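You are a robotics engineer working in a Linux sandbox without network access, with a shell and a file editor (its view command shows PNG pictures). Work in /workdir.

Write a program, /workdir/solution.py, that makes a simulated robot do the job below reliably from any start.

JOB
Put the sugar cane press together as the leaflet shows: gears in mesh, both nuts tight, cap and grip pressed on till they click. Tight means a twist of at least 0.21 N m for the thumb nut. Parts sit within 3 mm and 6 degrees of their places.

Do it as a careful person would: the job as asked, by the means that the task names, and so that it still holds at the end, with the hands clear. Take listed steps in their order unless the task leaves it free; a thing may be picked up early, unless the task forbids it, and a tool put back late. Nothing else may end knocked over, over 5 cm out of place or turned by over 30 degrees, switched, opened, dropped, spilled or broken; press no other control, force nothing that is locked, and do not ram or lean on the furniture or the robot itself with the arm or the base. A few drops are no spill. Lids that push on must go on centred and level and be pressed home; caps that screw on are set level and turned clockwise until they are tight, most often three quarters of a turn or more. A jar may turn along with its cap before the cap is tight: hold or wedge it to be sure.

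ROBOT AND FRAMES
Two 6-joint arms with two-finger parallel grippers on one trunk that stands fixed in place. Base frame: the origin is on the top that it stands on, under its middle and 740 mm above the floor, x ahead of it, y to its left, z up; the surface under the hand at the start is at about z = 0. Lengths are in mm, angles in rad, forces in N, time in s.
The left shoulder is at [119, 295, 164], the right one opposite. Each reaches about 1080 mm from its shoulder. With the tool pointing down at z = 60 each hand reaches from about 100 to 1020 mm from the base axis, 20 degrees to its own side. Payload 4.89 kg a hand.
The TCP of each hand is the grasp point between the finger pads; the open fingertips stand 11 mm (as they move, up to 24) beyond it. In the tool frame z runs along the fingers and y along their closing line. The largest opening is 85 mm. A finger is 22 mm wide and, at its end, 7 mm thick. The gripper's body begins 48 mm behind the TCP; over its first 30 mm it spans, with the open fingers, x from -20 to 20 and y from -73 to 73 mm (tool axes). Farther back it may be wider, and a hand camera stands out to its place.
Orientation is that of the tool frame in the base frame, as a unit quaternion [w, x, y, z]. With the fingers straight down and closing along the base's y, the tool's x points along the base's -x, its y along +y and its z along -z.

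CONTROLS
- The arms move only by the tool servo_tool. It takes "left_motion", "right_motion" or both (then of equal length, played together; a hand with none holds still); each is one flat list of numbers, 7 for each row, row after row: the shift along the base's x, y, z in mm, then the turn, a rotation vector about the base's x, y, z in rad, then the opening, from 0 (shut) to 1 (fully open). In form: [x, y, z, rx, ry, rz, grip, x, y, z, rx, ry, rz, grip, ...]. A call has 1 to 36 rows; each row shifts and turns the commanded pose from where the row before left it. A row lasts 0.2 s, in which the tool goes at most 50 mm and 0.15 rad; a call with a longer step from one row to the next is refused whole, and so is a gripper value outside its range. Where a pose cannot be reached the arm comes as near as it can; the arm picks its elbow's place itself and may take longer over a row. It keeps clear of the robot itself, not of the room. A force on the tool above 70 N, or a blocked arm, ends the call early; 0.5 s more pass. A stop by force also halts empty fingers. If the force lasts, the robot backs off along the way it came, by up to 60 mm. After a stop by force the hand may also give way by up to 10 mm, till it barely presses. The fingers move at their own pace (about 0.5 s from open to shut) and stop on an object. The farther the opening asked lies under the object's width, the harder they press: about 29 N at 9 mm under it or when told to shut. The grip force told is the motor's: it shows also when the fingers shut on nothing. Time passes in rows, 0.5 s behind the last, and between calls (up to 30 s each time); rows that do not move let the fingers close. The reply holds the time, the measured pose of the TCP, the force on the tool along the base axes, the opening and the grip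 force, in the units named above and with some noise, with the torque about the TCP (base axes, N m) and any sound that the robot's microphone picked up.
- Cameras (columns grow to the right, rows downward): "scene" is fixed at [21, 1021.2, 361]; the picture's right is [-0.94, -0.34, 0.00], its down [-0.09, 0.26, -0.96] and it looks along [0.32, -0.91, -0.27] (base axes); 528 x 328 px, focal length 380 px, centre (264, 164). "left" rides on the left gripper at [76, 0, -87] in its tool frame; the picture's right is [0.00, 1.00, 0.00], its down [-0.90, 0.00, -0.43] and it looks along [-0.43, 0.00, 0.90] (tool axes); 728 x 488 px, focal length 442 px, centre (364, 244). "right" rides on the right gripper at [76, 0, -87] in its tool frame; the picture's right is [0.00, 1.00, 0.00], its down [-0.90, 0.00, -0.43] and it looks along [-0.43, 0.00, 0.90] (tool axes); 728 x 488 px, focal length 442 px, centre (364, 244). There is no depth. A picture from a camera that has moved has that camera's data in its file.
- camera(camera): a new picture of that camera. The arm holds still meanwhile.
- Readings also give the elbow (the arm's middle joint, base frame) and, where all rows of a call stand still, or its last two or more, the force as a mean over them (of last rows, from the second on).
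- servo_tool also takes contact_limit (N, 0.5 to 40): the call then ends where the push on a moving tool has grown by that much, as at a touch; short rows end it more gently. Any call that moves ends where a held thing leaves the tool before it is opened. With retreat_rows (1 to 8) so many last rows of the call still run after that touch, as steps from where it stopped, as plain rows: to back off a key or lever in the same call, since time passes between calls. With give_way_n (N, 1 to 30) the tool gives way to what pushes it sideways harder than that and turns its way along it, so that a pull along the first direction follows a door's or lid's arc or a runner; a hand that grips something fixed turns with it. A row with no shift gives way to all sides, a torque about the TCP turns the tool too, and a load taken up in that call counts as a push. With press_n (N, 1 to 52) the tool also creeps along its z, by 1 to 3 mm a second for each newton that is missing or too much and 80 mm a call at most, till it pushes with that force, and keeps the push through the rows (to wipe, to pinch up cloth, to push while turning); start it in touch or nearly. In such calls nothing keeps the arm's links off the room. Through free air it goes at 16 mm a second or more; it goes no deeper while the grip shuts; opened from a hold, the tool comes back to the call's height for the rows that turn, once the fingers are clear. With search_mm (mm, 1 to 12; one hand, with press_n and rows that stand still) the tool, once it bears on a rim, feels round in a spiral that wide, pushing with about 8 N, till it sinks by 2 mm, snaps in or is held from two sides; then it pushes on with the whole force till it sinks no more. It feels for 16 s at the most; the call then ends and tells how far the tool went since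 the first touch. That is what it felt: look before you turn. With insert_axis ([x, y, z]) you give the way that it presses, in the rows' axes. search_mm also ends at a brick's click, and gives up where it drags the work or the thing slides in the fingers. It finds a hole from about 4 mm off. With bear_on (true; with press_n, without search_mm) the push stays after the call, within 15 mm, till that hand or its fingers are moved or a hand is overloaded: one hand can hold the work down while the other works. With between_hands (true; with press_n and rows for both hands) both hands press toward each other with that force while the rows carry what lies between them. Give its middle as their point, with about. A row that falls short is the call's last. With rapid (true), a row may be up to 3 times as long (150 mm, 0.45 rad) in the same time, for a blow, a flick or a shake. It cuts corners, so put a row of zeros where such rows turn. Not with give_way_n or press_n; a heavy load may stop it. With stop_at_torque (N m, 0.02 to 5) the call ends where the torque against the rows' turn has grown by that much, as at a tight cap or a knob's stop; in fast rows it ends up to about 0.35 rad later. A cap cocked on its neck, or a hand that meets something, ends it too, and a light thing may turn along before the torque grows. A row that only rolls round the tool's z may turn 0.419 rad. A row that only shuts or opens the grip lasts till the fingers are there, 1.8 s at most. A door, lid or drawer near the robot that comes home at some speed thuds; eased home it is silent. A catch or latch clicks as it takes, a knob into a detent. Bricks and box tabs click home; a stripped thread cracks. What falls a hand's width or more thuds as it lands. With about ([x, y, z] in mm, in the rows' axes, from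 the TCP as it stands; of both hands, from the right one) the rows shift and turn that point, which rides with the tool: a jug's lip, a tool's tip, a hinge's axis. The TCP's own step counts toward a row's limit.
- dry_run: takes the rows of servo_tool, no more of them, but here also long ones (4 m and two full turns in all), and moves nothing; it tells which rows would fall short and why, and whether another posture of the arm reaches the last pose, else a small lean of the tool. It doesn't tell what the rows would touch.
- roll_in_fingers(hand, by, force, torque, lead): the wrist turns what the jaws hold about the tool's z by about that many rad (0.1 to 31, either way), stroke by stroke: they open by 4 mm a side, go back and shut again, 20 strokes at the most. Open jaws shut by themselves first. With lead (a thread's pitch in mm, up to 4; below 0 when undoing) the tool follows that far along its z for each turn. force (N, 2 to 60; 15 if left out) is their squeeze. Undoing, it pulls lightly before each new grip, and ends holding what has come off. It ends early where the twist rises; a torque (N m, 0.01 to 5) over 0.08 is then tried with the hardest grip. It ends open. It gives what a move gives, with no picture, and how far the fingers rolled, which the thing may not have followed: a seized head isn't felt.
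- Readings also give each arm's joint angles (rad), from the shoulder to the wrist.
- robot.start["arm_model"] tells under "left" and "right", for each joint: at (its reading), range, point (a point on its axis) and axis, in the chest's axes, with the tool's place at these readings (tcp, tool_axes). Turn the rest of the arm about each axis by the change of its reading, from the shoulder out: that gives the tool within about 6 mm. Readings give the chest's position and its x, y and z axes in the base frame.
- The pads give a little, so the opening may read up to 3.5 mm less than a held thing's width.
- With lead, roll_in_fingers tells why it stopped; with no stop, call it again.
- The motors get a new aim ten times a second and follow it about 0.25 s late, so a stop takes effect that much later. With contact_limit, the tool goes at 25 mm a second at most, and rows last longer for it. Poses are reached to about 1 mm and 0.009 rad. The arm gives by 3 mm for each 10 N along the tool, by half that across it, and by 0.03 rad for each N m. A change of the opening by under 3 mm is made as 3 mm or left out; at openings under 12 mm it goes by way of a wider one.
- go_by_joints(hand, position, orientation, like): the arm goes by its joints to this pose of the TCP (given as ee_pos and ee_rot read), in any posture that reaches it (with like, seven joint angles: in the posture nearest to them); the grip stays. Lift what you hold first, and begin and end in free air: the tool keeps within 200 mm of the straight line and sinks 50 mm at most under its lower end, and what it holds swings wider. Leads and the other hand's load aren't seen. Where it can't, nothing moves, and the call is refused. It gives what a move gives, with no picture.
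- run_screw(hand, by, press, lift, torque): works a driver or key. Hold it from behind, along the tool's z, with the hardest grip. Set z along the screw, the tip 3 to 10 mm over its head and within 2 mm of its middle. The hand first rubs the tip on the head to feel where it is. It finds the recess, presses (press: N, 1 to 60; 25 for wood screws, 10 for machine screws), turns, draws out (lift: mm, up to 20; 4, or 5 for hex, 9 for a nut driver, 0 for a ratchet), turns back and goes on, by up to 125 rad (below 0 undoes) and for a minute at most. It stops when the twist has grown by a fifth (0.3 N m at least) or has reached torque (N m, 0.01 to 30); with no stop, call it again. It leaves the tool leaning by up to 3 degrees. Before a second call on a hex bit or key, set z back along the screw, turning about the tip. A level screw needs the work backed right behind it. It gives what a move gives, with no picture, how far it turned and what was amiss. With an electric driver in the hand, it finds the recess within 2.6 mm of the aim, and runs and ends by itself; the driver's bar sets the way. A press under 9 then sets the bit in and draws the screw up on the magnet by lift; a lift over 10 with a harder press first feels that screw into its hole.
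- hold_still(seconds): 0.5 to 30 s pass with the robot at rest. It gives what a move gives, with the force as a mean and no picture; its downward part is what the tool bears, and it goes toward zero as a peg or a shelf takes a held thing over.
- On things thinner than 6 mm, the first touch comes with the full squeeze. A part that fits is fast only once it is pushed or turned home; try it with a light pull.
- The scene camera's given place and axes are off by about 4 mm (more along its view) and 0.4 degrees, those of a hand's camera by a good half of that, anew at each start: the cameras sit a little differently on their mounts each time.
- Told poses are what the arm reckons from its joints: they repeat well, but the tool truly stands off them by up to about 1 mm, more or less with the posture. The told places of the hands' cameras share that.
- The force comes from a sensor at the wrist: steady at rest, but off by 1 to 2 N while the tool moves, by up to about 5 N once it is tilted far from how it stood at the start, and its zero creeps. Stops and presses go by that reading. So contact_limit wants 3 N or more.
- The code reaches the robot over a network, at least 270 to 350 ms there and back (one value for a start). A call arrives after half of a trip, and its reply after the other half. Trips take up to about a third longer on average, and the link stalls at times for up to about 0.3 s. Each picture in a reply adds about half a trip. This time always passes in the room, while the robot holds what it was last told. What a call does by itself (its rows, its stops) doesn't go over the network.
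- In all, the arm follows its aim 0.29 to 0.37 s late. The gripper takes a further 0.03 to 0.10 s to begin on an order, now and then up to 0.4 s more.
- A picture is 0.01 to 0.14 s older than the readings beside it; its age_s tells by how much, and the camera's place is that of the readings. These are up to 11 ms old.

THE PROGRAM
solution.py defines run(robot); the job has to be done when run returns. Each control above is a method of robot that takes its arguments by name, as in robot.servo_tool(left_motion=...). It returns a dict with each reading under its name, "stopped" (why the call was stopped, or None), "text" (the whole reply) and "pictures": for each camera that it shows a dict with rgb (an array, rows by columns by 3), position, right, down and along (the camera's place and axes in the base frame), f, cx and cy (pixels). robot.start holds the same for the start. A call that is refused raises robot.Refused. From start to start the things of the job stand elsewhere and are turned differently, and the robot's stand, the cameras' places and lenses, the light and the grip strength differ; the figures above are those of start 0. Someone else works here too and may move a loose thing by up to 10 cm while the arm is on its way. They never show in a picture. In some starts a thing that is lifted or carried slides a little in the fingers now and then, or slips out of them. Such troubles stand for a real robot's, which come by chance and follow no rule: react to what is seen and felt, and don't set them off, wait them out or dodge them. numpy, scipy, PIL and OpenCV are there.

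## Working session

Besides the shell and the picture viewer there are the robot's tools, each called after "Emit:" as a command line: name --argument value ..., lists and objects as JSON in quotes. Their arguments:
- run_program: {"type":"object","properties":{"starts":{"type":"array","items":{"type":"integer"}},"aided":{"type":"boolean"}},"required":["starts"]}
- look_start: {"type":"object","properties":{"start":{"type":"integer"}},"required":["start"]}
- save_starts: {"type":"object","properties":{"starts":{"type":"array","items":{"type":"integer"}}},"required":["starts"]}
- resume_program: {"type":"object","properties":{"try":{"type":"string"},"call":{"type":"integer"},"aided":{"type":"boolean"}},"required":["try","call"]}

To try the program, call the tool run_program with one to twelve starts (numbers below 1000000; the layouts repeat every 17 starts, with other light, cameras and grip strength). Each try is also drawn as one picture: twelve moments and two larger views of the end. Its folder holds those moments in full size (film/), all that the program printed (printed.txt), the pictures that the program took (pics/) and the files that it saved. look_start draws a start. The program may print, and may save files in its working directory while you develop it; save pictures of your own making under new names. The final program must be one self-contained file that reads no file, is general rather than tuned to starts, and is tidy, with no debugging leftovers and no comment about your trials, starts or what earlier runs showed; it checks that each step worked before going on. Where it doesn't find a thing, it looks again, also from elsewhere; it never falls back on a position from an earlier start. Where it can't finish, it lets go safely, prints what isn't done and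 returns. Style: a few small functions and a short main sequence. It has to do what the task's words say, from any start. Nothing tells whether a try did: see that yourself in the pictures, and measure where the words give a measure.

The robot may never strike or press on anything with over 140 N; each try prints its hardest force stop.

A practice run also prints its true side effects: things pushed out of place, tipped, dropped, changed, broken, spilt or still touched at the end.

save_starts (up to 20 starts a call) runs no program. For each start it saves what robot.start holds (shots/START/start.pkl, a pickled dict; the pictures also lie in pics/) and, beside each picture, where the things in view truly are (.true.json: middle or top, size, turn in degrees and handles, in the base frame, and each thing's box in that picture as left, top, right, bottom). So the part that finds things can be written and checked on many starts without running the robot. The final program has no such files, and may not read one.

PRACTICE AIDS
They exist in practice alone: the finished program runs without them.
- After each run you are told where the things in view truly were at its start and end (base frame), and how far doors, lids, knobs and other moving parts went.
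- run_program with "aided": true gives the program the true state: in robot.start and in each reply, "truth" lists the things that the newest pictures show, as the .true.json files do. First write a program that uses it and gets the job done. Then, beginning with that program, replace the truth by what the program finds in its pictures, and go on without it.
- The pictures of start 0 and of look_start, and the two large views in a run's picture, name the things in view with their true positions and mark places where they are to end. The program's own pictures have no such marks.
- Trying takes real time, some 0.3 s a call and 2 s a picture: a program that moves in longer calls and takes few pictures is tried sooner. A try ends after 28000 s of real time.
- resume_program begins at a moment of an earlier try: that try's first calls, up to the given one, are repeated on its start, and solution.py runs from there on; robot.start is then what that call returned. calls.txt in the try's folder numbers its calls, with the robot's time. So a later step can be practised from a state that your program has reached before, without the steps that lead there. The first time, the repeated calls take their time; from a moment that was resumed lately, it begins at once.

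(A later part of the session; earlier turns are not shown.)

```bash
cd /workdir && cat src/a_geometry.py src/b_parts.py
```

```text
"""Assemble the sugar cane press in the order of its leaflet.

Lengths are in mm and angles in rad; a pose is a 4 x 4 matrix in the robot's base frame.
"""
import copy
import itertools
from collections import deque
from dataclasses import dataclass
from functools import cached_property, lru_cache

import cv2
import numpy as np
from scipy.optimize import least_squares
from scipy.spatial import cKDTree
from scipy.spatial.transform import Rotation

X, Y, Z = np.eye(3)
PI = np.pi


class Trouble(Exception):
    """Something did not work and may be tried again; place is where to look first."""

    def __init__(self, message, place=None):
        super().__init__(message)
        self.place = place


class Surprise(Trouble):
    """A part is seen clearly to lie otherwise than was thought, so that only the plan has to change."""


# ---------------------------------------------------------------- geometry

def unit(v):
    return v / np.linalg.norm(v, axis=-1, keepdims=True)


def pose(position=(0, 0, 0), turn=(0, 0, 0)):
    T = np.eye(4)
    T[:3, :3] = turn if np.ndim(turn) == 2 else Rotation.from_rotvec(turn).as_matrix()
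    T[:3, 3] = position
    return T


def at(x=0.0, y=0.0, z=0.0, yaw=0.0):
    return pose((x, y, z), yaw * Z)


def inverse(T):
    return pose(-T[:3, 3] @ T[:3, :3], T[:3, :3].T)


def apply(T, points):
    return np.asarray(points, float) @ T[:3, :3].T + T[:3, 3]


def yaw_of(T, axis=0):
    return np.arctan2(T[1, axis], T[0, axis])


def wrap(angle, period=2 * PI):
    return (angle + period / 2) % period - period / 2


def turn_between(A, B):
    return Rotation.from_matrix(B[:3, :3] @ A[:3, :3].T).as_rotvec()


def gap(A, B):
    return np.linalg.norm(A[:3, 3] - B[:3, 3])


def tilt_between(A, B):
    return np.arccos(np.clip(A[:3, 2] @ B[:3, 2], -1, 1))


def corners_of(x0, x1, y0, y1, z0, z1):
    return np.array([(x, y, z) for x in (x0, x1) for y in (y0, y1) for z in (z0, z1)])


def polar(radius, angle):
    return np.c_[radius * np.cos(angle), radius * np.sin(angle)]


def circle(r, x=0.0, y=0.0):
    return polar(r, np.linspace(0, 2 * PI, 16 + 4 * int(r), endpoint=False)) + (x, y)


def hexagon(across_flats):
    return polar(across_flats / np.sqrt(3), PI / 6 + np.arange(6) * PI / 3)


def box(x0, x1, y0, y1):
    return np.array([(x0, y0), (x1, y0), (x1, y1), (x0, y1)], float)


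class Prism:
    """A counter-clockwise outline drawn out from z0 to z1; a bore if it is hollow."""

    def __init__(self, corners, z0, z1, hollow=False):
        self.corners, self.z0, self.z1, self.hollow = corners, z0, z1, hollow
        sides = np.roll(corners, -1, 0) - corners
        counts = np.ceil(np.linalg.norm(sides, axis=1) / 2).astype(int)
        self.normals = unit(sides)[:, ::-1] * (1, -1)
        self.rim = np.vstack([a + np.outer(np.arange(n) + 0.5, d / n) for a, d, n in zip(corners, sides, counts)])
        self.along = np.repeat(unit(sides), counts, axis=0)
        self.outward = self.along[:, ::-1] * ((-1, 1) if hollow else (1, -1))

    def outline_from(self, eye):
        """Points on its upright edges that are sharp or that bound it as seen from eye."""
        facing = ((eye[:2] - self.corners) * self.normals).sum(1) > 0
        sharp = (self.normals * np.roll(self.normals, 1, 0)).sum(1) < 0.55
        corners = [] if self.hollow else self.corners[(facing != np.roll(facing, 1)) | (facing & sharp)]
        return np.array([(*c, z) for c in corners for z in np.arange(self.z0 + 1, self.z1 - 0.5, 2.0)]).reshape(-1, 3)


def bore(corners, z0, z1):
    return Prism(corners, z0, z1, hollow=True)


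def raised(flat, z):
    return np.c_[flat, np.full(len(flat), float(z))]


class Shape:
    """The solid model of a kind of part, standing on z = 0 as it does in the press."""

    def __init__(self, colour, period, *prisms):
        self.colour, self.period, self.prisms = colour, period, prisms
        solid = np.vstack([raised(p.corners, z) for p in prisms if not p.hollow for z in (p.z0, p.z1)])
        self.low, self.high = solid.min(0), solid.max(0)
        self.middle = (self.low + self.high) / 2
        self.grain = max(0.15, (self.high - self.low).max() / 2000)
        self.levels = np.unique([(p.z0, p.z1) for p in prisms])
        self.layers = np.zeros((len(self.levels), *np.int32((self.high - self.low)[1::-1] / self.grain + 2)), np.uint8)
        for p in prisms:
            for k in np.flatnonzero((self.levels >= p.z0) & (self.levels < p.z1)):
                cv2.fillPoly(self.layers[k], [np.int32((p.corners - self.low[:2]) / self.grain + 0.5)], int(not p.hollow))

    def holds(self, points):
        solid = ((points > self.low) & (points < self.high)).all(-1)
        x, y = np.int32((points[solid, :2] - self.low[:2]) / self.grain + 0.5).T
        solid[solid] = self.layers[np.searchsorted(self.levels, points[solid, 2]) - 1, y, x]
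        return solid

    @cached_property
    def rims(self):
        """Points and directions of its sharp level edges."""
        found = []
        for p in self.prisms:
            for z, up in ((p.z0, -0.35), (p.z1, 0.35)):
                inside, above, beside = (self.holds(raised(p.rim + side * p.outward, z + rise))
                                         for side, rise in ((-0.35, -up), (-0.35, up), (0.35, -up)))
                found.append(np.c_[raised(p.rim, z), raised(p.along, 0)][inside & ~above & ~beside])
        return np.hsplit(np.vstack(found), 2)

    @cached_property
    def skin(self):
        """Points spread over its walls and tops."""
        grid = np.mgrid[self.low[0]:self.high[0]:6, self.low[1]:self.high[1]:6].reshape(2, -1).T
        tops = [raised(grid, z)[self.holds(raised(grid, z - 0.1)) & ~self.holds(raised(grid, z + 0.1))] for z in self.levels]
        walls = [raised(p.rim[::2], z) for p in self.prisms if not p.hollow
                 for z in np.linspace(p.z0, p.z1, 2 + int(p.z1 - p.z0) // 6)]
        return np.vstack(tops + walls)

    def hides(self, points, eye):
        """Which of the points it hides from eye, all in its own frame."""
        rays = unit(eye - points) + 1e-9
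        ends = np.sort([(self.low - points) / rays, (self.high - points) / rays], axis=0)
        near, far = np.maximum(ends[0].max(1), 0.8), ends[1].min(1)
        hidden = far > near
        steps = near[hidden, None] + (far - near)[hidden, None] * np.linspace(0.02, 1, 40) ** 2
        hidden[hidden] = self.holds(points[hidden, None] + steps[..., None] * rays[hidden, None]).any(1)
        return hidden

    def edges_from(self, eye):
        """Points and directions of the edges that can be seen from eye."""
        upright = np.vstack([p.outline_from(eye) for p in self.prisms])
        points, along = np.vstack([self.rims[0], upright]), np.vstack([self.rims[1], np.tile(Z, (len(upright), 1))])
        aside = unit(np.cross(along, eye - points))
        seen = ~self.hides(points + 0.35 * aside, eye) | ~self.hides(points - 0.35 * aside, eye)
        return points[seen], along[seen]


# ---------------------------------------------------------------- the parts

AXES = (-48.0, 0.0, 48.0)       # roller axes along the base
RODS = (-118.0, 118.0)          # tie rods along the base
THROW = 105.0                   # from the crank's hub to its pin


def gear_outline():
    radii, flanks = np.array([19, 23.3, 27.3, 27.3, 23.3, 19]), np.array([-2.9, -2.4, -1, 1, 2.4, 2.9])
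    return polar(np.tile(radii, 12), (np.arange(12)[:, None] * PI / 6 + flanks / radii).ravel())


def crank_outline():
    return np.vstack([polar(15, np.linspace(1.54, 2 * PI - 1.54, 20)),
                      polar(12, np.linspace(-1.54, 1.54, 16)) + (THROW, 0)])


def pad_outline(half, tip):
    """A finger's pad along the tool's z and x, with the fingers wide open."""
    quarter = polar(4, np.linspace(0, PI / 2, 5)) + (tip - 4, half - 4)
    return np.vstack([(-27, -half), quarter[::-1] * (1, -1), quarter, (-27, half)])


def roller(hex_top, *stub):
    return Shape("grey", PI / 3, Prism(circle(7), 0, 12), Prism(circle(22.8), 12, 83), Prism(circle(21.6), 83, 84),
                 Prism(circle(7), 84, 100), Prism(hexagon(10.4), 100, hex_top - 2),
                 Prism(hexagon(8.3), hex_top - 2, hex_top), *stub)


SHAPES = {
    "pads": Shape("black", 0, Prism(pad_outline(11.2, 10.1), -48.9, -43.8), Prism(pad_outline(10.8, 10.6), -43.8, -42.5),
                  Prism(pad_outline(10.8, 10.6), 42.5, 43.8), Prism(pad_outline(11.2, 10.1), 43.8, 48.9)),
    "post": Shape("black", 0, Prism(circle(77), 0, 60), Prism(circle(62), 60, 228)),
    "leaflet": Shape("paper", 2 * PI, Prism(box(5, 195, -212, 212), 0, 20), Prism(box(70, 195, -212, 212), 20, 140),
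                     Prism(box(190, 500, -900, 900), 0, 300)),
    "base": Shape("red", PI, Prism(box(-138.5, 138.5, -35.5, 35.5), 0, 29.7),
                  *[p for x in AXES for p in (Prism(circle(11.5, x), 29, 44.7), bore(circle(7.5, x), 30, 45))],
                  *[Prism(circle(4, x), 29, 144.5) for x in RODS]),
    "holder": Shape("wood", PI, Prism(box(-110, 110, -32, 32), 0, 20), *[bore(circle(7.6, x), 2, 20) for x in (-75, 0, 75)]),
    "rack": Shape("wood", 2 * PI, Prism(box(-110, 110, -28, 28), 0, 8),
                  *[Prism(box(x - 4.5, x + 4.5, -21, 21), 8, 17) for x in (-85, -35)]),
    "pan": Shape("grey", 2 * PI, Prism(box(-88, 88, -29.2, 29.2), 0, 14.5), Prism(box(-13, 13, -62, -27), 0, 11.5),
                 bore(box(-85.5, 85.5, -26.7, 26.7), 2, 15), bore(box(-10.5, 10.5, -63, -26), 2, 15),
                 *[bore(circle(12.8, x), 0, 2) for x in AXES]),
    "side roller": roller(116),
    "drive roller": roller(125, Prism(circle(4), 125, 133), Prism(circle(3.2), 133, 134)),
    "spacer": Shape("grey", 0, Prism(circle(10), 0, 89), bore(circle(5.6), 0, 89)),
    "plate": Shape("red", PI, Prism(box(-135, 135, -25, 25), 0, 10),
                   *[bore(circle(10.8, x), 0, 10) for x in AXES], *[bore(circle(4.6, x), 0, 10) for x in RODS]),
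    "bushing": Shape("brass", 0, Prism(circle(10.1), 0, 10), Prism(circle(14.5), 10, 14), bore(circle(7.7), 0, 14)),
    "washer": Shape("grey", 0, Prism(circle(12), 0, 2), bore(circle(4.7), 0, 2)),
    "nut": Shape("black", 0, Prism(circle(7), 0, 4), Prism(circle(13.8), 3.5, 13), Prism(circle(13.1), 13, 14),
                 bore(circle(4.3), 0, 14)),
    "gear": Shape("grey", PI / 3, Prism(gear_outline(), 0, 14), bore(hexagon(11.3), 0, 14)),
    "crank": Shape("red", 2 * PI, Prism(crank_outline(), 0, 10), Prism(circle(5, THROW), 10, 39.5),
                   bore(hexagon(11.5), 0, 10)),
    "cap": Shape("black", 0, Prism(circle(10.3), 0, 13), Prism(circle(7.5), 13, 16), bore(circle(4.3), 0, 10)),
    "grip": Shape("wood", 0, Prism(circle(12.5), 0, 59), Prism(circle(9.5), 59, 62), bore(circle(5.4), 0, 31)),
}
# What the arms keep clear of at the back: the leaflet's slanting page and the wall behind it.
SHAPES["leaflet"].skin = np.vstack([np.mgrid[-212:213:8, 0:270:8].reshape(2, -1).T @ [Y, Z + X / 2],
                                    np.mgrid[215:216, -900:900:20, 0:700:20].reshape(3, -1).T])

# How the parts may lie about, as turns from the way they stand in the press.
STANDING, LYING, UPSIDE_DOWN = 0 * Y, PI / 2 * Y, PI * Y
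RESTS = {**dict.fromkeys(SHAPES, (STANDING,)),
         **dict.fromkeys(("side roller", "drive roller", "spacer"), (STANDING, LYING)),
         **dict.fromkeys(("nut", "cap", "grip"), (STANDING, LYING, UPSIDE_DOWN)),
         "bushing": (STANDING, 1.16 * Y, UPSIDE_DOWN),
         "crank": (STANDING, PI / 2 * X, -PI / 2 * X, 3.4 * Y),
         "pan": (STANDING, UPSIDE_DOWN)}


def resting(kind, turn=STANDING, height=0.0):
    """The pose in which a part rests at this height, with its middle over the origin."""
    shape, T = SHAPES[kind], pose(turn=turn)
    return pose((*-apply(T, shape.middle)[:2], height - apply(T, shape.skin)[:, 2].min())) @ T


@dataclass(eq=False)
class Thing:
    kind: str
    pose: np.ndarray

    @property
    def shape(self):
        return SHAPES[self.kind]

    @property
    def middle(self):
        return apply(self.pose, self.shape.middle)

    @property
    def skin(self):
        return apply(self.pose, self.shape.skin)

    @property
    def bottom(self):
        return self.skin[:, 2].min()

    @property
    def upright(self):
        return self.pose[2, 2] > 0.98

    @property
    def lying(self):
        return abs(self.pose[2, 2]) < 0.7

    def turned_over(self):
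        """The same part in the same place, end for end."""
        heart = apply(self.pose, 47.5 * Z) if "roller" in self.kind else self.middle
        T = pose(heart, PI * (Z if self.lying else self.pose[:3, 1])) @ pose(-heart) @ self.pose
        return Thing(self.kind, at(z=self.bottom - Thing(self.kind, T).bottom) @ T)


@lru_cache(maxsize=None)
def hand_boxes(opening):
    """The hand as rows of x0, x1, y0, y1, z0, z1 in the tool frame: fingers first, then what is behind them."""
    h, tip = opening / 2, tip_reach(opening)
    finger = [(-11, 11, h, h + 7.5, tip - 6, tip), (-11.5, 11.5, h, h + 14, tip - 42, tip - 6),
              (-19, 19, h, min(h + 38, 74), -49, tip - 42)]
    mirrored = [(x0, x1, -y1, -y0, z0, z1) for x0, x1, y0, y1, z0, z1 in finger]
    return np.array(finger + mirrored + [(-19, 19, -74, 74, -100, -49), (-57, 0, -19, 19, -122, -82),
                                         (0, 101, -15, 15, -128, -82)])


@lru_cache(maxsize=None)
def finger_shape(opening):
    return Shape("black", 0, *[Prism(box(*b[:4]), *b[4:]) for b in hand_boxes(opening)[:6]])


def tip_reach(opening):
    """How far the fingertips stand beyond the TCP."""
    return np.sqrt(57.05 ** 2 - (opening / 2 - 5) ** 2) - 32.5


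def lowest_tip(tool, opening):
    return min(apply(tool, corners_of(*b))[:, 2].min() for b in hand_boxes(round(opening))[[0, 3]])
```

```bash
cd /workdir && cat src/c_vision.py
```

```text
# ---------------------------------------------------------------- seeing

FINGERTIPS = np.array([0.0, 33.0, 112.0])       # as a hand's camera sees them
LEAN_ODDS = 0.85                                # a leaning fit has to be this much clearer than a level one


def ramp(value, zero, one):
    return np.clip((value - zero) / (one - zero), 0, 1)


class View:
    """One picture of a hand's camera."""

    def __init__(self, picture, hand):
        self.hand, self.opening = hand, round(hand.opening)
        self.focal, self.centre = picture["f"], np.array([picture["cx"], picture["cy"]]) - 0.5
        axes = np.column_stack([picture[axis] for axis in ("right", "down", "along")])
        self.told = pose(picture["position"], Rotation.from_matrix(axes).as_matrix())
        self.image = cv2.GaussianBlur(picture["rgb"].astype(np.float32), (0, 0), 0.8)
        self.size = np.array(self.image.shape[1::-1])

    @property
    def camera(self):
        return self.told @ self.hand.correction

    @property
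    def tool(self):
        return self.told @ inverse(self.hand.mount)

    def project(self, points, camera=None):
        seen = apply(inverse(self.camera if camera is None else camera), points)
        return self.centre + self.focal * seen[..., :2] / np.maximum(seen[..., 2:], 1)

    def shows(self, pixels, margin=4):
        return ((pixels > margin) & (pixels < self.size - margin)).all(-1)

    @cached_property
    def colours(self):
        """How surely each pixel has each of the parts' colours, judged against the blue of the table."""
        red, green, blue = np.moveaxis(np.log(self.image + 8), 2, 0)
        table = blue - red > np.percentile(blue - red, 75)
        a, b, light = (v - np.median(v[table]) for v in (red - green, blue - green, green))
        grey = np.maximum(ramp(a - b, 0.14, 0.26), ramp(light, 0.35, 0.5)) * ramp(a - b, 0.85, 0.55)
        maps = {"red": ramp(a + b, 0.25, 0.55), "wood": ramp(a - b, 0.6, 0.9) * ramp(abs(a + b + 0.03), 0.4, 0.2),
                "brass": ramp(b, -0.15, -0.35) * ramp(a + b, 0.0, -0.15), "grey": grey,
                "black": grey * ramp(light, 0.1, -0.25), "paper": grey * ramp(light, -0.3, 0.0)}
        return {name: np.uint8(255 * sure) for name, sure in maps.items()}

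    @cached_property
    def open_ground(self):
        """Where the fingers don't cover the picture."""
        mask = np.full(self.image.shape[:2], 255, np.uint8)
        for b in hand_boxes(self.opening)[:6]:
            cv2.fillConvexPoly(mask, cv2.convexHull(np.int32(self.project(apply(self.tool, corners_of(*b))))), 0)
        return cv2.erode(mask, np.ones((25, 25), np.uint8))

    @cached_property
    def edge_maps(self):
        """How clearly an edge runs through each pixel, for eight directions of its normal."""
        smooth = cv2.GaussianBlur(np.log(self.image + 30), (0, 0), 0.7)
        du, dv = (cv2.Sobel(smooth, cv2.CV_32F, *d, scale=1 / 8) for d in ((1, 0), (0, 1)))
        slopes = [np.linalg.norm(np.float32(c) * du + np.float32(s) * dv, axis=2)
                  for c, s in polar(1, np.arange(8) * PI / 8)]
        excess = [np.maximum(slopes[k] - slopes[k - 4] - 0.004, 0) for k in range(8)]
        return np.array([np.uint8(255 * e / (e + 0.035)) for e in excess])

    def cells(self, pixels):
        return tuple(np.moveaxis(np.clip(np.rint(pixels).astype(int), 0, self.size - 1), -1, 0)[::-1])

    def brightness(self, points):
        return np.log(self.image[self.cells(self.project(points))].mean())

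    def support(self, pixels, normals):
        direction = np.rint(np.arctan2(normals[:, 1], normals[:, 0]) * 8 / PI).astype(int) % 8
        return self.edge_maps[(direction, *self.cells(pixels))] / 255

    def nearest_edges(self, pixels, normals, reach):
        """The edge found along each normal within reach, and a weight for it."""
        offsets = np.arange(-reach - 1, reach + 1.1, 0.5)
        line = np.float32(pixels[:, None] + offsets[:, None] * normals[:, None])
        profile = cv2.remap(self.image, line[..., 0], line[..., 1], cv2.INTER_CUBIC, borderMode=cv2.BORDER_REPLICATE)
        slope = np.linalg.norm(profile[:, 2:] - profile[:, :-2], axis=2) / (profile.mean((1, 2))[:, None] + 30)
        before, here, after = slope[:, :-2], slope[:, 1:-1], slope[:, 2:]
        peaks = ((here >= after) & (here > before)) * here * np.exp(-0.5 * (offsets[2:-2] / reach) ** 2)
        best = np.arange(len(pixels)), peaks.argmax(1)
        fine = 0.25 * (before - after)[best] / np.minimum((before - 2 * here + after)[best], -1e-6)
        found = offsets[2:-2][best[1]] + np.clip(fine, -0.5, 0.5)
        return pixels + found[:, None] * normals, ramp(peaks[best], 0.015, 0.12)

    def edges_of(self, thing, others=()):
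        """The edge points of a thing that this view should show, in its frame, and their normals in the picture."""
        eye = self.camera[:3, 3]
        local, along = thing.shape.edges_from(apply(inverse(thing.pose), eye))
        points = apply(thing.pose, local)
        seen = self.shows(self.project(points))
        fingers = [] if thing.kind == "pads" else [(finger_shape(self.opening), self.tool)]
        for shape, T in fingers + [(t.shape, t.pose) for t in others]:
            seen[seen] = ~shape.hides(apply(inverse(T), points[seen]), apply(inverse(T), eye))
        run = self.project(apply(thing.pose, local + 0.1 * along)) - self.project(points)
        return local[seen], unit(run[seen] + 1e-9)[:, ::-1] * (1, -1)


def neighbours(thing, others):
    return [t for t in others if t is not thing
            and np.linalg.norm(t.middle - thing.middle) < 90 + np.linalg.norm(t.shape.middle - t.shape.low)]


def evidence(thing, views, others=()):
    """For every edge point of the thing in these views, how clearly the edge is there."""
    sights = [(view, *view.edges_of(thing, others)) for view in views]
    return np.concatenate([[0]] + [view.support(view.project(apply(thing.pose, p)), n) for view, p, n in sights])


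def clearness(thing, views, others=()):
    support = evidence(thing, views, others)
    return support.sum() / (len(support) + 15)


def sweep(thing, views, frame, shift, turn, others=()):
    """The pose with the clearest edges among shifts in the frame's xy plane and turns about its z."""
    step = 1.5 * min((np.linalg.norm(v.camera[:3, 3] - thing.middle) / v.focal for v in views), default=10)
    line = np.linspace(-shift, shift, 2 * int(shift / step) + 1) * (shift >= step)
    shifts = np.array(np.meshgrid(line, line)).reshape(2, -1).T @ frame[:3, :2].T
    arm = np.linalg.norm(apply(inverse(frame), thing.skin)[:, :2], axis=1).max()
    count = min(int(turn * arm / step / 1.5), 8)
    best = -np.inf, thing.pose
    for angle in np.linspace(-turn, turn, 2 * count + 1) * (count > 0):
        turned = Thing(thing.kind, frame @ at(yaw=angle) @ inverse(frame) @ thing.pose)
        total, number = np.zeros(len(shifts)), 1
        for view in views:
            points, normals = view.edges_of(turned, others)
            some = slice(None, None, 1 + len(points) // 300)
            pixels = view.project(apply(turned.pose, points[some]) + shifts[:, None])
            total, number = total + view.support(pixels, normals[some]).sum(1), number + len(points[some])
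        best = max(best, (total.max() / number, pose(shifts[total.argmax()]) @ turned.pose), key=lambda b: b[0])
    return best[1]


def align(thing, views, frame, doubt, others=(), reaches=(3, 2, 1.5)):
    """Pull a thing's edges onto those of the pictures.

    doubt tells how far it may shift along and turn about the frame's axes; six more numbers free the camera too.
    Returns the thing's pose and the camera's change.
    """
    doubt = np.r_[doubt, np.zeros(12 - len(doubt))]
    free, back = doubt > 0, inverse(frame) @ thing.pose

    def poses(scaled):
        change = np.zeros(12)
        change[free] = scaled * doubt[free]
        return frame @ pose(change[:3], change[3:6]) @ back, pose(FINGERTIPS + change[6:9], change[9:]) @ pose(-FINGERTIPS)

    def misfit(scaled):
        T, camera = poses(scaled)
        return np.concatenate([0.5 * scaled] + [w * ((v.project(apply(T, p), v.camera @ camera) - found) * n).sum(1)
                                                for v, p, n, found, w in matches])

    scaled = np.zeros(free.sum())
    for reach in reaches:
        T, camera = poses(scaled)
        sights = [(view, *view.edges_of(Thing(thing.kind, T), others)) for view in views]
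        matches = [(v, p, n, *v.nearest_edges(v.project(apply(T, p), v.camera @ camera), n, reach))
                   for v, p, n in sights if len(p)]
        scaled = least_squares(misfit, scaled, loss="soft_l1", f_scale=reach / 6, max_nfev=12).x
    return poses(scaled)


def propped(thing, others):
    """Whether one of the others is near enough to hold a thing up."""
    return any(cKDTree(other.skin).query(thing.skin)[0].min() < 8 for other in neighbours(thing, others))


def locate(thing, views, others=(), shift=0.0, turn=0.0, rise=0.0):
    """Fit a thing that rests on something level. Returns it at its better pose, and how clearly it is there."""
    others = neighbours(thing, others)
    turn = turn if thing.shape.period or thing.lying else 0.0
    if thing.bottom < 1 or not propped(thing, others):
        thing, rise = Thing(thing.kind, at(z=-thing.bottom) @ thing.pose), 0.0
    found = Thing(thing.kind, sweep(thing, views, pose(thing.middle), shift, turn, others))
    found.pose = align(found, views, pose(found.middle), (3, 3, rise, 0, 0, 0.1 * (turn > 0)), others)[0]
    return found, clearness(found, views, others)


def locate_freely(thing, views, others=()):
    """Fit a thing that may lean any way."""
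    found, others, keyed = Thing(thing.kind, thing.pose), neighbours(thing, others), thing.shape.period > 2
    for (shift, turn), axis in itertools.product(((6, 0.4), (3, 0.2), (2, 0.1)), (1, 2, 0)):
        frame = pose(found.middle, np.roll(found.pose[:3, :3], axis, axis=1))
        found.pose = sweep(found, views, frame, shift, turn * (keyed or axis > 0), others)
    found.pose = align(found, views, frame, (2, 2, 2, 0.05, 0.05, 0.05 * keyed), others)[0]
    if propped(found, others):
        return found, clearness(found, views, others)
    return locate(found, views, others) if found.lying or found.kind == "crank" else (found, 0.0)


def camera_offset(views):
    """How a camera sits off its told place, by where the open fingers are in its pictures."""
    view = copy.copy(views[0])
    view.image = np.median([v.image for v in views], axis=0)
    view.__dict__.pop("edge_maps", None)
    frame, pads = view.camera @ pose(FINGERTIPS), view.tool @ pose(turn=np.column_stack([Z, X, Y]))
    guesses = [Thing("pads", sweep(Thing("pads", pose(depth * frame[:3, 2]) @ pads), [view], frame, 8, 0))
               for depth in range(-10, 11, 2)]
    seen = align(max(guesses, key=lambda guess: clearness(guess, [view])), [view], frame, (3, 3, 3, 0, 0, 0.01))[0]
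    return inverse(view.told) @ pads @ inverse(seen) @ view.camera


def best_views(views, point, count=4):
    """The views that show a point from nearest."""
    def shown(view):
        pixel = view.project(point)
        return view.shows(pixel, 30) and view.open_ground[view.cells(pixel)]

    return sorted(filter(shown, views), key=lambda v: np.linalg.norm(v.camera[:3, 3] - point))[:count]


CELL, CORNER, CELLS = 2.0, np.array([-80.0, -760.0]), (470, 780)


def overhead(views, colour, height):
    """A map of the table, in rows along x and columns along y, of where the views agree on a colour at this height."""
    total, weights = 0.0, 1e-6
    for view in views:
        lens = np.array([[view.focal, 0, view.centre[0]], [0, view.focal, view.centre[1]], [0, 0, 1]])
        cells = np.array([[0, CELL, CORNER[0]], [CELL, 0, CORNER[1]], [0, 0, height], [0, 0, 1]])
        sure, seen = (cv2.warpPerspective(image, lens @ inverse(view.camera)[:3] @ cells, CELLS[::-1],
                                          flags=cv2.INTER_LINEAR | cv2.WARP_INVERSE_MAP)
                      for image in (view.colours[colour], view.open_ground))
        x, y, z = (*(c + CELL * k for c, k in zip(CORNER, np.ogrid[:CELLS[0], :CELLS[1]])), height)
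        ex, ey, ez = view.camera[:3, 3]
        weight = np.float32((1 + ((x - ex) ** 2 + (y - ey) ** 2) / (z - ez) ** 2) ** -2) * seen
        total, weights = total + weight * sure, weights + weight
    return total / weights / 255


def footprint(kind, rest):
    """The height of a resting part's widest cut, and that cut less its surroundings as a filter."""
    shape = SHAPES[kind]
    skin = apply(rest, shape.skin)
    half = int(np.linalg.norm(skin[:, :2], axis=1).max() / CELL * 1.1) + 6
    grid = (np.indices((2 * half + 1,) * 2).reshape(2, -1).T - half) * CELL
    heights = np.arange(skin[:, 2].max() - 0.7, skin[:, 2].min(), -1.0)
    cuts = np.array([shape.holds(apply(inverse(rest), np.c_[grid, np.full(len(grid), z)])) for z in heights])
    widest = np.argmax(cuts.sum(1) >= 0.93 * cuts.sum(1).max())
    cut = np.float32(cuts[widest].reshape(2 * half + 1, -1))
    ring = cv2.dilate(cut, cv2.getStructuringElement(cv2.MORPH_ELLIPSE, (7 + half // 12 * 2,) * 2)) - cut
    return heights[widest], cut / cut.sum() - ring / ring.sum()


def match(chart, mask, yaws):
    """Poses at which a turned filter fits a map, with their scores, the best first."""
    scores, turns = np.zeros_like(chart), np.zeros_like(chart)
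    for yaw in yaws:
        spin = cv2.getRotationMatrix2D((len(mask) // 2,) * 2, np.degrees(yaw), 1)
        score = cv2.filter2D(chart, -1, cv2.warpAffine(mask, spin, mask.shape))
        turns[score > scores], scores = yaw, np.maximum(score, scores)
    peaks = map(tuple, np.argwhere((scores > 0.2) & (scores == cv2.dilate(scores, np.ones((11, 11))))))
    return [(at(*(CORNER + CELL * np.array(p)), 0, turns[p]), scores[p]) for p in sorted(peaks, key=lambda p: -scores[p])]


def blobs(kind, rest, views):
    """Likely places of a part at rest like this, with how well its colour fills them: a list for each way round."""
    height, mask = footprint(kind, rest)
    chart = overhead([view for view in views if view.camera[2, 3] > height + 80], SHAPES[kind].colour, height)
    period = SHAPES[kind].period if abs(rest[2, 2]) > 0.9 else 2 * PI
    yaws = np.arange(0, PI, min(12 / len(mask), 0.3)) if period >= PI else np.zeros(1)
    return [[(Thing(kind, T @ rest), filled) for T, filled in match(chart, mask, half + yaws)]
            for half in (0, PI)[:1 + (period > PI)]]


def find_leaflet(views):
    """The leaflet, by the bright lower edge of its page."""
    mask = np.zeros((221, 221), np.float32)
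    mask[106:110, 5:216], mask[111:115, 5:216] = -1 / 844, 1 / 844
    places = match(overhead(views, "paper", 0), mask, np.arange(-0.12, 0.13, 0.015))
    if not places:
        raise Trouble("the leaflet was not found")
    return Thing("leaflet", places[0][0])


def overlaps(thing, others):
    """Whether a thing would stand inside one of the others."""
    def inside(a, b):
        points = a.skin + 2 * unit((a.middle - a.skin) * (1, 1, 0) + 1e-9)
        higher, lower = (b.shape.holds(apply(inverse(b.pose), points + dz * Z)) for dz in (2, -2))
        return (higher & lower).mean() > 0.04

    return any(inside(thing, other) or inside(other, thing) or np.linalg.norm(thing.middle - other.middle) < 6
               for other in neighbours(thing, others))


def novelty(thing, others):
    """The share of a thing's edges that are not those of the others."""
    rims = [apply(other.pose, other.shape.rims[0]) for other in neighbours(thing, others)]
    return (cKDTree(np.vstack(rims)).query(apply(thing.pose, thing.shape.rims[0]))[0] > 2).mean() if rims else 1.0


def find(kind, views, known, count=1, heights=(0,), hints=(), leaning=False, doubts=()):
    """The count clearest parts of a kind that are none of the known things, resting at these heights or near a hint.

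    What is seen at one of the places in doubt counts for less.
    """
    def possible(thing):
        supported = -2 < thing.bottom and (thing.bottom < 2 or propped(thing, known))
        return supported and best_views(views, thing.middle) and not overlaps(thing, known)

    def fitted(guess):
        return locate(guess, best_views(views, guess.middle), known, 5, turn_doubt(guess), 1.5 * leaning)

    def rating(fit):
        filled = max([0.4] + [share for guess, share in guesses if np.linalg.norm(guess.middle - fit[0].middle) < 25])
        return fit[1] * filled * novelty(fit[0], known) ** 0.5

    def rank(fit):
        return -rating(fit) * 0.6 ** sum(np.linalg.norm(fit[0].middle - place) < 12 for place in doubts)

    fits, guesses, found = [fitted(hint) for hint in hints if possible(hint)], [], []
    if leaning or sum(clear > 0.45 for _, clear in fits) < count:
        for turn, height in itertools.product(RESTS[kind], heights):
            for places in blobs(kind, resting(kind, turn, height), views):
                guesses += itertools.islice((p for p in places if possible(p[0])), count + (1 if leaning and height else 3))
    fits += [fitted(guess) for guess, _ in guesses]
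    for thing, _ in sorted(fits, key=rank)[:(count + 3) * leaning]:
        thing, clear = locate_freely(thing, best_views(views, thing.middle), known)
        fits.append((thing, LEAN_ODDS * clear))
    for fit in sorted(fits, key=rank):
        apart = all(np.hypot(*(fit[0].middle - other.middle)[:2]) > 15 for other in found)
        if len(found) < count and apart and rating(fit) > 0.14 and possible(fit[0]) and not overlaps(fit[0], found):
            found.append(fit[0])
    return found


def turn_doubt(thing):
    return PI / 12 if thing.kind == "gear" else 0.15 if thing.lying or thing.shape.period > 2 else 0.0


def pick_out_drive(rollers, views, known, surely):
    """Name the roller with the longest shaft the drive roller, if that is surely among them or clearly longer."""
    def longer(roller):
        near, others = best_views(views, roller.middle, 5), neighbours(roller, known)
        drive, side = (evidence(Thing(kind, roller.pose), near, others) - 0.3 for kind in ("drive roller", "side roller"))
        return drive.sum() - side.sum()

    if rollers and (surely or max(map(longer, rollers)) > 0):
        max(rollers, key=longer).kind = "drive roller"


def examine(part, views, others):
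    """How a part turns out to lie when seen from near by, and how clearly it is there."""
    turn = PI / 6 if "roller" in part.kind and part.upright else 0.08
    fits = [locate(part, views, others, 5, turn, 1)]
    for _ in range(2 * (len(RESTS[part.kind]) > 2 or "roller" in part.kind and part.lying)):
        fits.append(locate(fits[-1][0].turned_over(), views, others, 5, turn, 1))
    seen, clear = max(fits, key=lambda fit: fit[1])
    if clear < 0.5 or not seen.upright:
        leaning, clearer = locate_freely(seen, views, others)
        if LEAN_ODDS * clearer > clear:
            return leaning, clearer
    return seen, clear
```

```bash
cd /workdir && cat src/d_arms.py src/e_bench.py
```

```text
# ---------------------------------------------------------------- the arms

DOWN = pose(turn=PI * Y)
STROKE = 85.0
WRIST, SIDESTEP, KNUCKLE, UPPER_ARM, FOREARM = 242.0, 134.0, 100.0, 425.0, 392.0


class Hand:
    """One arm with its gripper, its camera and the part that it holds (posed in the tool frame)."""

    def __init__(self, robot, name):
        self.robot, self.name, self.side = robot, name, 1 if name == "left" else -1
        self.shoulder = np.add(robot.start["chest position"], robot.start["arm_model"][name]["point"][0])
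        self.reading, self.heard, self.grip = robot.start, "", 1.0
        self.load, self.origin = None, None
        self.correction, self.mounts, self.base = np.eye(4), [], None

    def read(self, what):
        return np.array(self.reading[f"{self.name}_{what}"])

    @property
    def tool(self):
        return pose(self.read("ee_pos"), Rotation.from_quat(np.roll(self.read("ee_rot"), -1)).as_matrix())

    @property
    def opening(self):
        return float(self.read("opening"))

    @property
    def mount(self):
        mean = np.mean(self.mounts, axis=0)
        return pose(mean[:3, 3], Rotation.from_matrix(mean[:3, :3]).as_matrix())

    @property
    def held(self):
        return Thing(self.load.kind, self.tool @ self.load.pose)

    def look(self):
        view = View(self.robot.camera(camera=self.name)["pictures"][self.name], self)
        self.mounts.append(inverse(self.tool) @ view.told)
        return view

    def roll_axes(self, wrist, z):
        """The normal of the arm's plane, and the tool's x and y when the last joint is at zero."""
        x, y, _ = wrist - self.shoulder
        bearing = np.arctan2(y, x) + self.side * np.arcsin(min(1.0, SIDESTEP / np.hypot(x, y)))
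        normal = np.array([-np.sin(bearing), np.cos(bearing), 0])
        outward = unit(np.cross(z, normal))
        return normal, -outward, np.cross(outward, z)

    def posture(self, tool):
        """The wrist's radius and bearing from the shoulder, the tool's height, its lean outward and across, and its roll."""
        z = tool[:3, 2]
        wrist = tool[:3, 3] - WRIST * z
        _, x0, y0 = self.roll_axes(wrist, z)
        x, y, _ = wrist - self.shoulder
        radius, roll = np.hypot(x, y), np.arctan2(tool[:3, 0] @ y0, tool[:3, 0] @ x0)
        return np.array([radius, np.arctan2(y, x), tool[2, 3], z @ (x, y, 0) / radius, z @ (-y, x, 0) / radius, roll])

    def tool_at(self, posture):
        radius, bearing, height, outward, across, roll = posture
        x, y = np.cos(bearing), np.sin(bearing)
        z = np.array([outward * x - across * y, outward * y + across * x, -np.sqrt(max(0, 1 - outward ** 2 - across ** 2))])
        wrist = np.array([self.shoulder[0] + radius * x, self.shoulder[1] + radius * y, height - WRIST * z[2]])
        return pose(wrist + WRIST * z, np.column_stack([*self.roll_axes(wrist, z)[1:], z])) @ at(yaw=roll)

    def links(self, tool):
        """The arm as rods (end, end, radius), and whether the tool is within its easy reach."""
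        z = tool[:3, 2]
        wrist = tool[:3, 3] - WRIST * z
        radius, *_, roll = self.posture(tool)
        normal, x0, _ = self.roll_axes(wrist, z)
        inward, knuckle = -self.side * normal, wrist + KNUCKLE * x0
        span = knuckle - SIDESTEP * inward - self.shoulder
        length = np.linalg.norm(span)
        lift = np.arccos(np.clip((UPPER_ARM ** 2 + length ** 2 - FOREARM ** 2) / (2 * UPPER_ARM * length), -1, 1))
        elbow = self.shoulder + Rotation.from_rotvec(-lift * normal).apply(span * UPPER_ARM / length)
        housing = self.shoulder + SIDESTEP * inward
        rods = [(self.shoulder, housing + 10 * inward, 62), (housing, elbow + SIDESTEP * inward, 55),
                (elbow, self.shoulder + span, 45), (self.shoulder + span, knuckle, 50), (knuckle, wrist, 50),
                (wrist, tool[:3, 3] - 135 * z, 42)]
        return rods, radius > 275 and abs(roll) < 2.8 and abs(z @ normal) < 0.8 and 165 < length < 790

    def path(self, *stops, pace=45.0):
        """Poses through the stops that swing round the shoulder, in steps that the arm takes in a row."""
        poses = [stops[0]]
        for start, end in zip(stops, stops[1:]):
            a, b = self.posture(start), self.posture(end)
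            count = 1 + int(max(gap(start, end) / pace, np.linalg.norm(turn_between(start, end)) / 0.135))
            while True:
                leg = [self.tool_at(p) for p in np.linspace(a, b, count + 1)]
                if all(gap(A, B) < 45 and np.linalg.norm(turn_between(A, B)) < 0.14 for A, B in zip(leg, leg[1:])):
                    break
                count += 1 + count // 8
            poses += leg[1:]
        return poses

    def motion(self, poses):
        rows = [(*(B[:3, 3] - A[:3, 3]), *turn_between(A, B), self.grip) for A, B in zip(poses, poses[1:])]
        return {f"{self.name}_motion": np.ravel(rows).tolist()}

    def reaches(self, poses):
        some = poses[:-1:1 + len(poses) // 34] + poses[-1:]
        try:
            return "every row is in reach" in self.robot.dry_run(**self.motion(some))["text"]
        except self.robot.Refused:
            return False

    def follow(self, poses, **options):
        """Move through the poses, the first being the present one. Returns why the move ended early, if it did."""
        poses = poses + poses[-1:]
        for k in range(0, len(poses) - 1, 36):
            self.reading = self.robot.servo_tool(**self.motion(poses[k:k + 37]), **options)
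            self.heard += str(self.reading.get("heard", ""))
            if self.load and (self.opening < 5 or self.read("grip_force") < 1.5 or "left the tool" in self.reading["text"]):
                kind, self.load = self.load.kind, None
                raise Trouble(f"the {kind} has slipped out of the fingers", self.tool[:3, 3])
            if self.reading["stopped"] or gap(self.tool, poses[:k + 37][-1]) > 6:
                return self.reading["stopped"] or "out of reach"

    def move(self, tool, pace=45.0, **options):
        return self.follow(self.path(self.tool, tool, pace=pace), **options)

    def rise(self, by, **options):
        return self.move(at(z=by) @ self.tool, **options)

    def settle(self, tool, tips=((0, 0, 0),)):
        """Come as near to a pose as the arm can, judged by how far off sideways these points of the tool frame are."""
        for attempt in range(6):
            if np.abs(apply(tool, tips) - apply(self.tool, tips))[:, :2].max() < 0.25 + 0.05 * attempt and gap(tool, self.tool) < 1:
                return
            self.move(tool, contact_limit=8)

    def open_to(self, width):
        self.grip = float(np.clip(width / STROKE, 0, 1))
        self.follow([self.tool] * 2)


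class Space:
    """The room that some things and the table leave for one hand."""
    HEIGHTS = (170, 215, 265, 330, 110, 50, 0)      # at which to cross the table, the preferred ones first

    def __init__(self, hand, things):
        points = np.vstack([thing.skin for thing in things])
        self.hand, self.points, self.eases = hand, cKDTree(points), {}
        self.tall = cKDTree(points[(points[:, 2] > 40) & (np.hypot(*(points - hand.shoulder).T[:2]) > 90)])

    def room(self, tool, opening, load=None):
        """How far the fingers, the rest of the hand with its load, and the arm stay from everything."""
        boxes = hand_boxes(round(opening))
        low, high = boxes[:, ::2], boxes[:, 1::2]
        local = apply(inverse(tool), self.points.data[self.points.query_ball_point(apply(tool, (20, 0, -55)), 145)])
        local = local[((local > low.min(0) - 25) & (local < high.max(0) + 25)).all(1), None]
        gaps = np.linalg.norm(local - np.clip(local, low, high), axis=2).min(0, initial=25)
        gaps = np.minimum(gaps, tool[2, 3] + np.minimum(low * tool[2, :3], high * tool[2, :3]).sum(1))
        body = gaps[[2, 5, 6, 7, 8]].min()
        if load:
            skin = apply(tool, load.skin[::3])
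            body = min(body, skin[:, 2].min(), self.points.query(skin, distance_upper_bound=25)[0].min())
        arm = [self.tall.query(np.linspace(a, b, 12), distance_upper_bound=100)[0].min() - radius
               for a, b, radius in self.hand.links(tool)[0]]
        return np.array([gaps[[0, 1, 3, 4]].min(), body, min(arm)])

    def ease(self, tool, opening):
        """How comfortably the hand stands at a pose; minus infinity where it can't."""
        key = (opening, *np.round(tool[:3].ravel(), 2))
        if key not in self.eases:
            able = tool[2, 2] < -0.45 and self.hand.side * tool[1, 3] > -230 and self.hand.links(tool)[1]
            least = (self.room(tool, opening) / (1.5, 6, 8)).min() if able else 0
            self.eases[key] = min(least, 5) - 0.1 * abs(self.hand.posture(tool)[5]) - 3 * (1 + tool[2, 2]) if least > 1 else -np.inf
        return self.eases[key]

    def ways(self, start, end, opening, load=None):
        """Paths up, across and down that leave room, the better ones first."""
        def lifted(T, height):
            lowest = min(lowest_tip(T, opening), apply(T, load.skin)[:, 2].min() if load else np.inf)
            return at(z=max(0.0, height - lowest)) @ T

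        def way(A, B):
            return self.hand.path(start, A, B, pace=30 if load else 45) + self.hand.path(B, end, pace=20)[1:]

        tight, tried = [], []
        for height in self.HEIGHTS if np.hypot(*(start - end)[:2, 3]) > 60 else sorted(self.HEIGHTS):
            above = lifted(start, height), lifted(end, height)
            if not any(np.allclose(above, other) for other in tried):
                tried.append(above)
                least = min(self.room(T, opening, load).min() for T in self.hand.path(*above, pace=20))
                if least > 18:
                    yield way(*above)
                elif least > 5:
                    tight.append((least, above))
        yield from (way(*above) for _, above in sorted(tight, key=lambda option: -option[0]))


# ---------------------------------------------------------------- the bench

# Where the left hand looks at the table from, as x, y, z and pitch; mirrored for the right hand.
LOOKOUTS = ((450, 330, 395, 0.3), (300, 290, 395, 0.3), (290, 300, 230, 0.9), (260, 70, 230, 0.9),
            (300, 60, 395, 0.3), (450, 60, 395, 0.3), (605, 100, 395, 0.3), (605, 380, 395, 0.3))
STOCK = {"plate": 1, "holder": 1, "rack": 1, "pan": 1, "crank": 1, "side roller": 3, "gear": 3, "washer": 2,
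         "spacer": 2, "grip": 1, "bushing": 3, "cap": 1, "nut": 2}
ON_RACK = {"spacer": (0, 8), "washer": (0, 17)}     # heights at which these may stand
LEVELS = (0, 8, 18, 31, 116, 129, 147)              # heights at which a fallen part may have come to rest


def family(kind):
    return kind.split()[-1]


def lookout(hand, x, y, z, pitch):
    return pose((x, y * hand.side, z), pitch * Y) @ DOWN


class Bench:
    """The two hands and what is known to stand on the table."""

    def __init__(self, robot):
        self.robot, self.hands = robot, [Hand(robot, "left"), Hand(robot, "right")]
        self.fixed = [Thing("post", at(*place[:2])) for place in [np.zeros(2)] + [hand.shoulder for hand in self.hands]]
        self.built, self.loose = [], []
        self.glances = deque(maxlen=10)     # close pictures taken since anything was last touched
        self.tried, self.doubts = [], []    # grasps tried in the present step, and places where it went wrong

    @property
    def things(self):
        return self.fixed + self.built + self.loose

    def way_to(self, hand, tool, then=()):
        """The best way to a pose that the arm can follow, also on through further poses, or None."""
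        ways = Space(hand, self.things).ways(hand.tool, tool, hand.opening, hand.load)
        return next((way for way in ways if hand.reaches(way + list(then))), None)

    def travel(self, hand, tool, way=None):
        way = way or self.way_to(hand, tool)
        stopped = hand.follow(way) if way else "no free way"
        if stopped:
            raise Trouble(f"the {hand.name} hand did not get where it was sent ({stopped})", tool[:3, 3])

    def park(self, hand):
        rest = at(500, 430 * hand.side, 410) @ DOWN
        if gap(hand.tool, rest) > 10:
            self.travel(hand, rest)

    def use(self, hand):
        """Clear the way for a hand."""
        for other in self.hands:
            if other is not hand:
                self.park(other)

    def look_from(self, hand, tools):
        """Pictures from those of the poses that the hand can get to."""
        views = []
        for tool in tools:
            way = self.way_to(hand, tool)
            if way:
                self.travel(hand, tool, way)
                views.append(hand.look())
        return views

    def inspect(self, hand, tool):
        """Two pictures of what lies before the fingers: one with the tool rolled aside, one from this pose."""
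        space = Space(hand, self.things)
        rolled = (tool @ at(yaw=roll) for roll in np.copysign(1, hand.posture(tool)[5]) * np.array([-1.5, 1.5, -1, 1, -0.5, 0.5]))
        aside = next((T for T in rolled if abs(hand.posture(T)[5]) < 2.8 and space.room(T, hand.opening).min() > 10
                      and self.way_to(hand, T, hand.path(T, tool))), at(z=30) @ tool)
        views = self.look_from(hand, [aside])
        self.travel(hand, tool)
        views.append(hand.look())
        self.glances += views
        return views

    def look_about(self, place):
        """Pictures of the ground round a place, from four sides."""
        hand = self.hands[int(place[1] < 0)]
        self.use(hand)
        radius, bearing, *_ = hand.posture(pose(place) @ DOWN)
        tools = [hand.tool_at((np.clip(radius, 300, 660), bearing, 235, 0, 0, roll)) for roll in (-2.4, -0.8, 0.8, 2.4)]
        self.glances += self.look_from(hand, tools)

    def survey(self, shift=0.0):
        """Pictures of the whole table from both hands."""
        views = []
        for hand in self.hands:
            self.use(hand)
            hand.open_to(STROKE)
            views += self.look_from(hand, [lookout(hand, min(x, self.fixed[-1].pose[0, 3] - 10), y + shift, z, pitch)
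                                           for x, y, z, pitch in LOOKOUTS])
        return views

    def take_stock(self, views, wanted="", hints=()):
        """Find everything that isn't built in yet; the wanted kind of part is sought on top of other things too."""
        hints, self.loose = self.loose + list(hints), []
        for kind in sorted(STOCK, key=lambda kind: family(kind) == wanted):
            count = STOCK[kind] - sum(family(thing.kind) == family(kind) for thing in self.built)
            if count:
                sought = family(kind) == wanted
                known = [Thing(kind, hint.pose) for hint in hints if family(hint.kind) == family(kind)]
                heights = LEVELS if sought else ON_RACK.get(kind, (0,))
                found = find(kind, views, self.things, count, heights, known, sought, self.doubts)
                if kind == "side roller" and all(thing.kind != "drive roller" for thing in self.built):
                    pick_out_drive(found, views, self.things, surely=len(found) == count)
                self.loose += found
        for thing in self.loose:
            if thing.kind == "rack" and any(apply(inverse(thing.pose), washer.middle)[0] > 0 for washer in self.loose
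                                            if washer.kind == "washer" and abs(washer.bottom - 17) < 2):
                thing.pose = thing.pose @ at(yaw=PI)

    def calibrate(self, hand, views):
        """Learn how a hand's camera points, and where this arm finds the base, by looking at it from three sides."""
        self.use(hand)
        far = best_views([view for view in views if view.hand is hand], self.built[0].middle, 2)
        base = locate(self.built[0], far, shift=6, turn=0.03)[0]
        close = self.look_from(hand, [base.pose @ at(z=z, yaw=yaw) @ DOWN
                                      for z, yaw in ((230, 0), (230, PI), (230, PI / 2), (160, PI / 2))])
        seen, pointing = align(base, close + far, base.pose, (3, 3, 1, 0, 0, 0.02, 0, 0, 0, 0.01, 0.01, 0.002),
                               reaches=(6, 4, 3, 2, 1.5))
        hand.correction, hand.base = hand.correction @ pointing, at(*seen[:2, 3], 0, yaw_of(seen))
        self.built[0].pose = hand.base
        if len(close) < 3 or clearness(Thing("base", seen), close) < 0.4:
            raise Trouble("the base was not seen clearly")
        return close

    def get_bearings(self, shift=0.0):
        """Look the table over, calibrate the cameras, and find the base and the parts."""
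        self.fixed, self.built = self.fixed[:3], []
        for hand in self.hands:
            hand.correction = np.eye(4)
            hand.rise(410 - hand.tool[2, 3])
        for hand in sorted(self.hands, key=lambda hand: -hand.side * hand.tool[1, 3]):
            self.park(hand)
        ahead = self.look_from(self.hands[0], [lookout(self.hands[0], 400, y + shift, 395, 0.1) for y in (160, -60)])
        self.fixed.append(find_leaflet(ahead))
        views = self.survey(shift)
        for hand in self.hands:
            hand.correction = camera_offset([view for view in views if view.hand is hand])
        self.fixed[-1] = find_leaflet(views)
        self.built = find("base", views, self.fixed + find("plate", views, self.fixed))
        if not self.built:
            raise Trouble("the base was not found")
        if self.built[0].pose[1, 0] > 0:
            self.built[0].pose = self.built[0].pose @ at(yaw=PI)
        for hand in self.hands[::-1]:
            views += self.calibrate(hand, views)
        self.take_stock(views)
```

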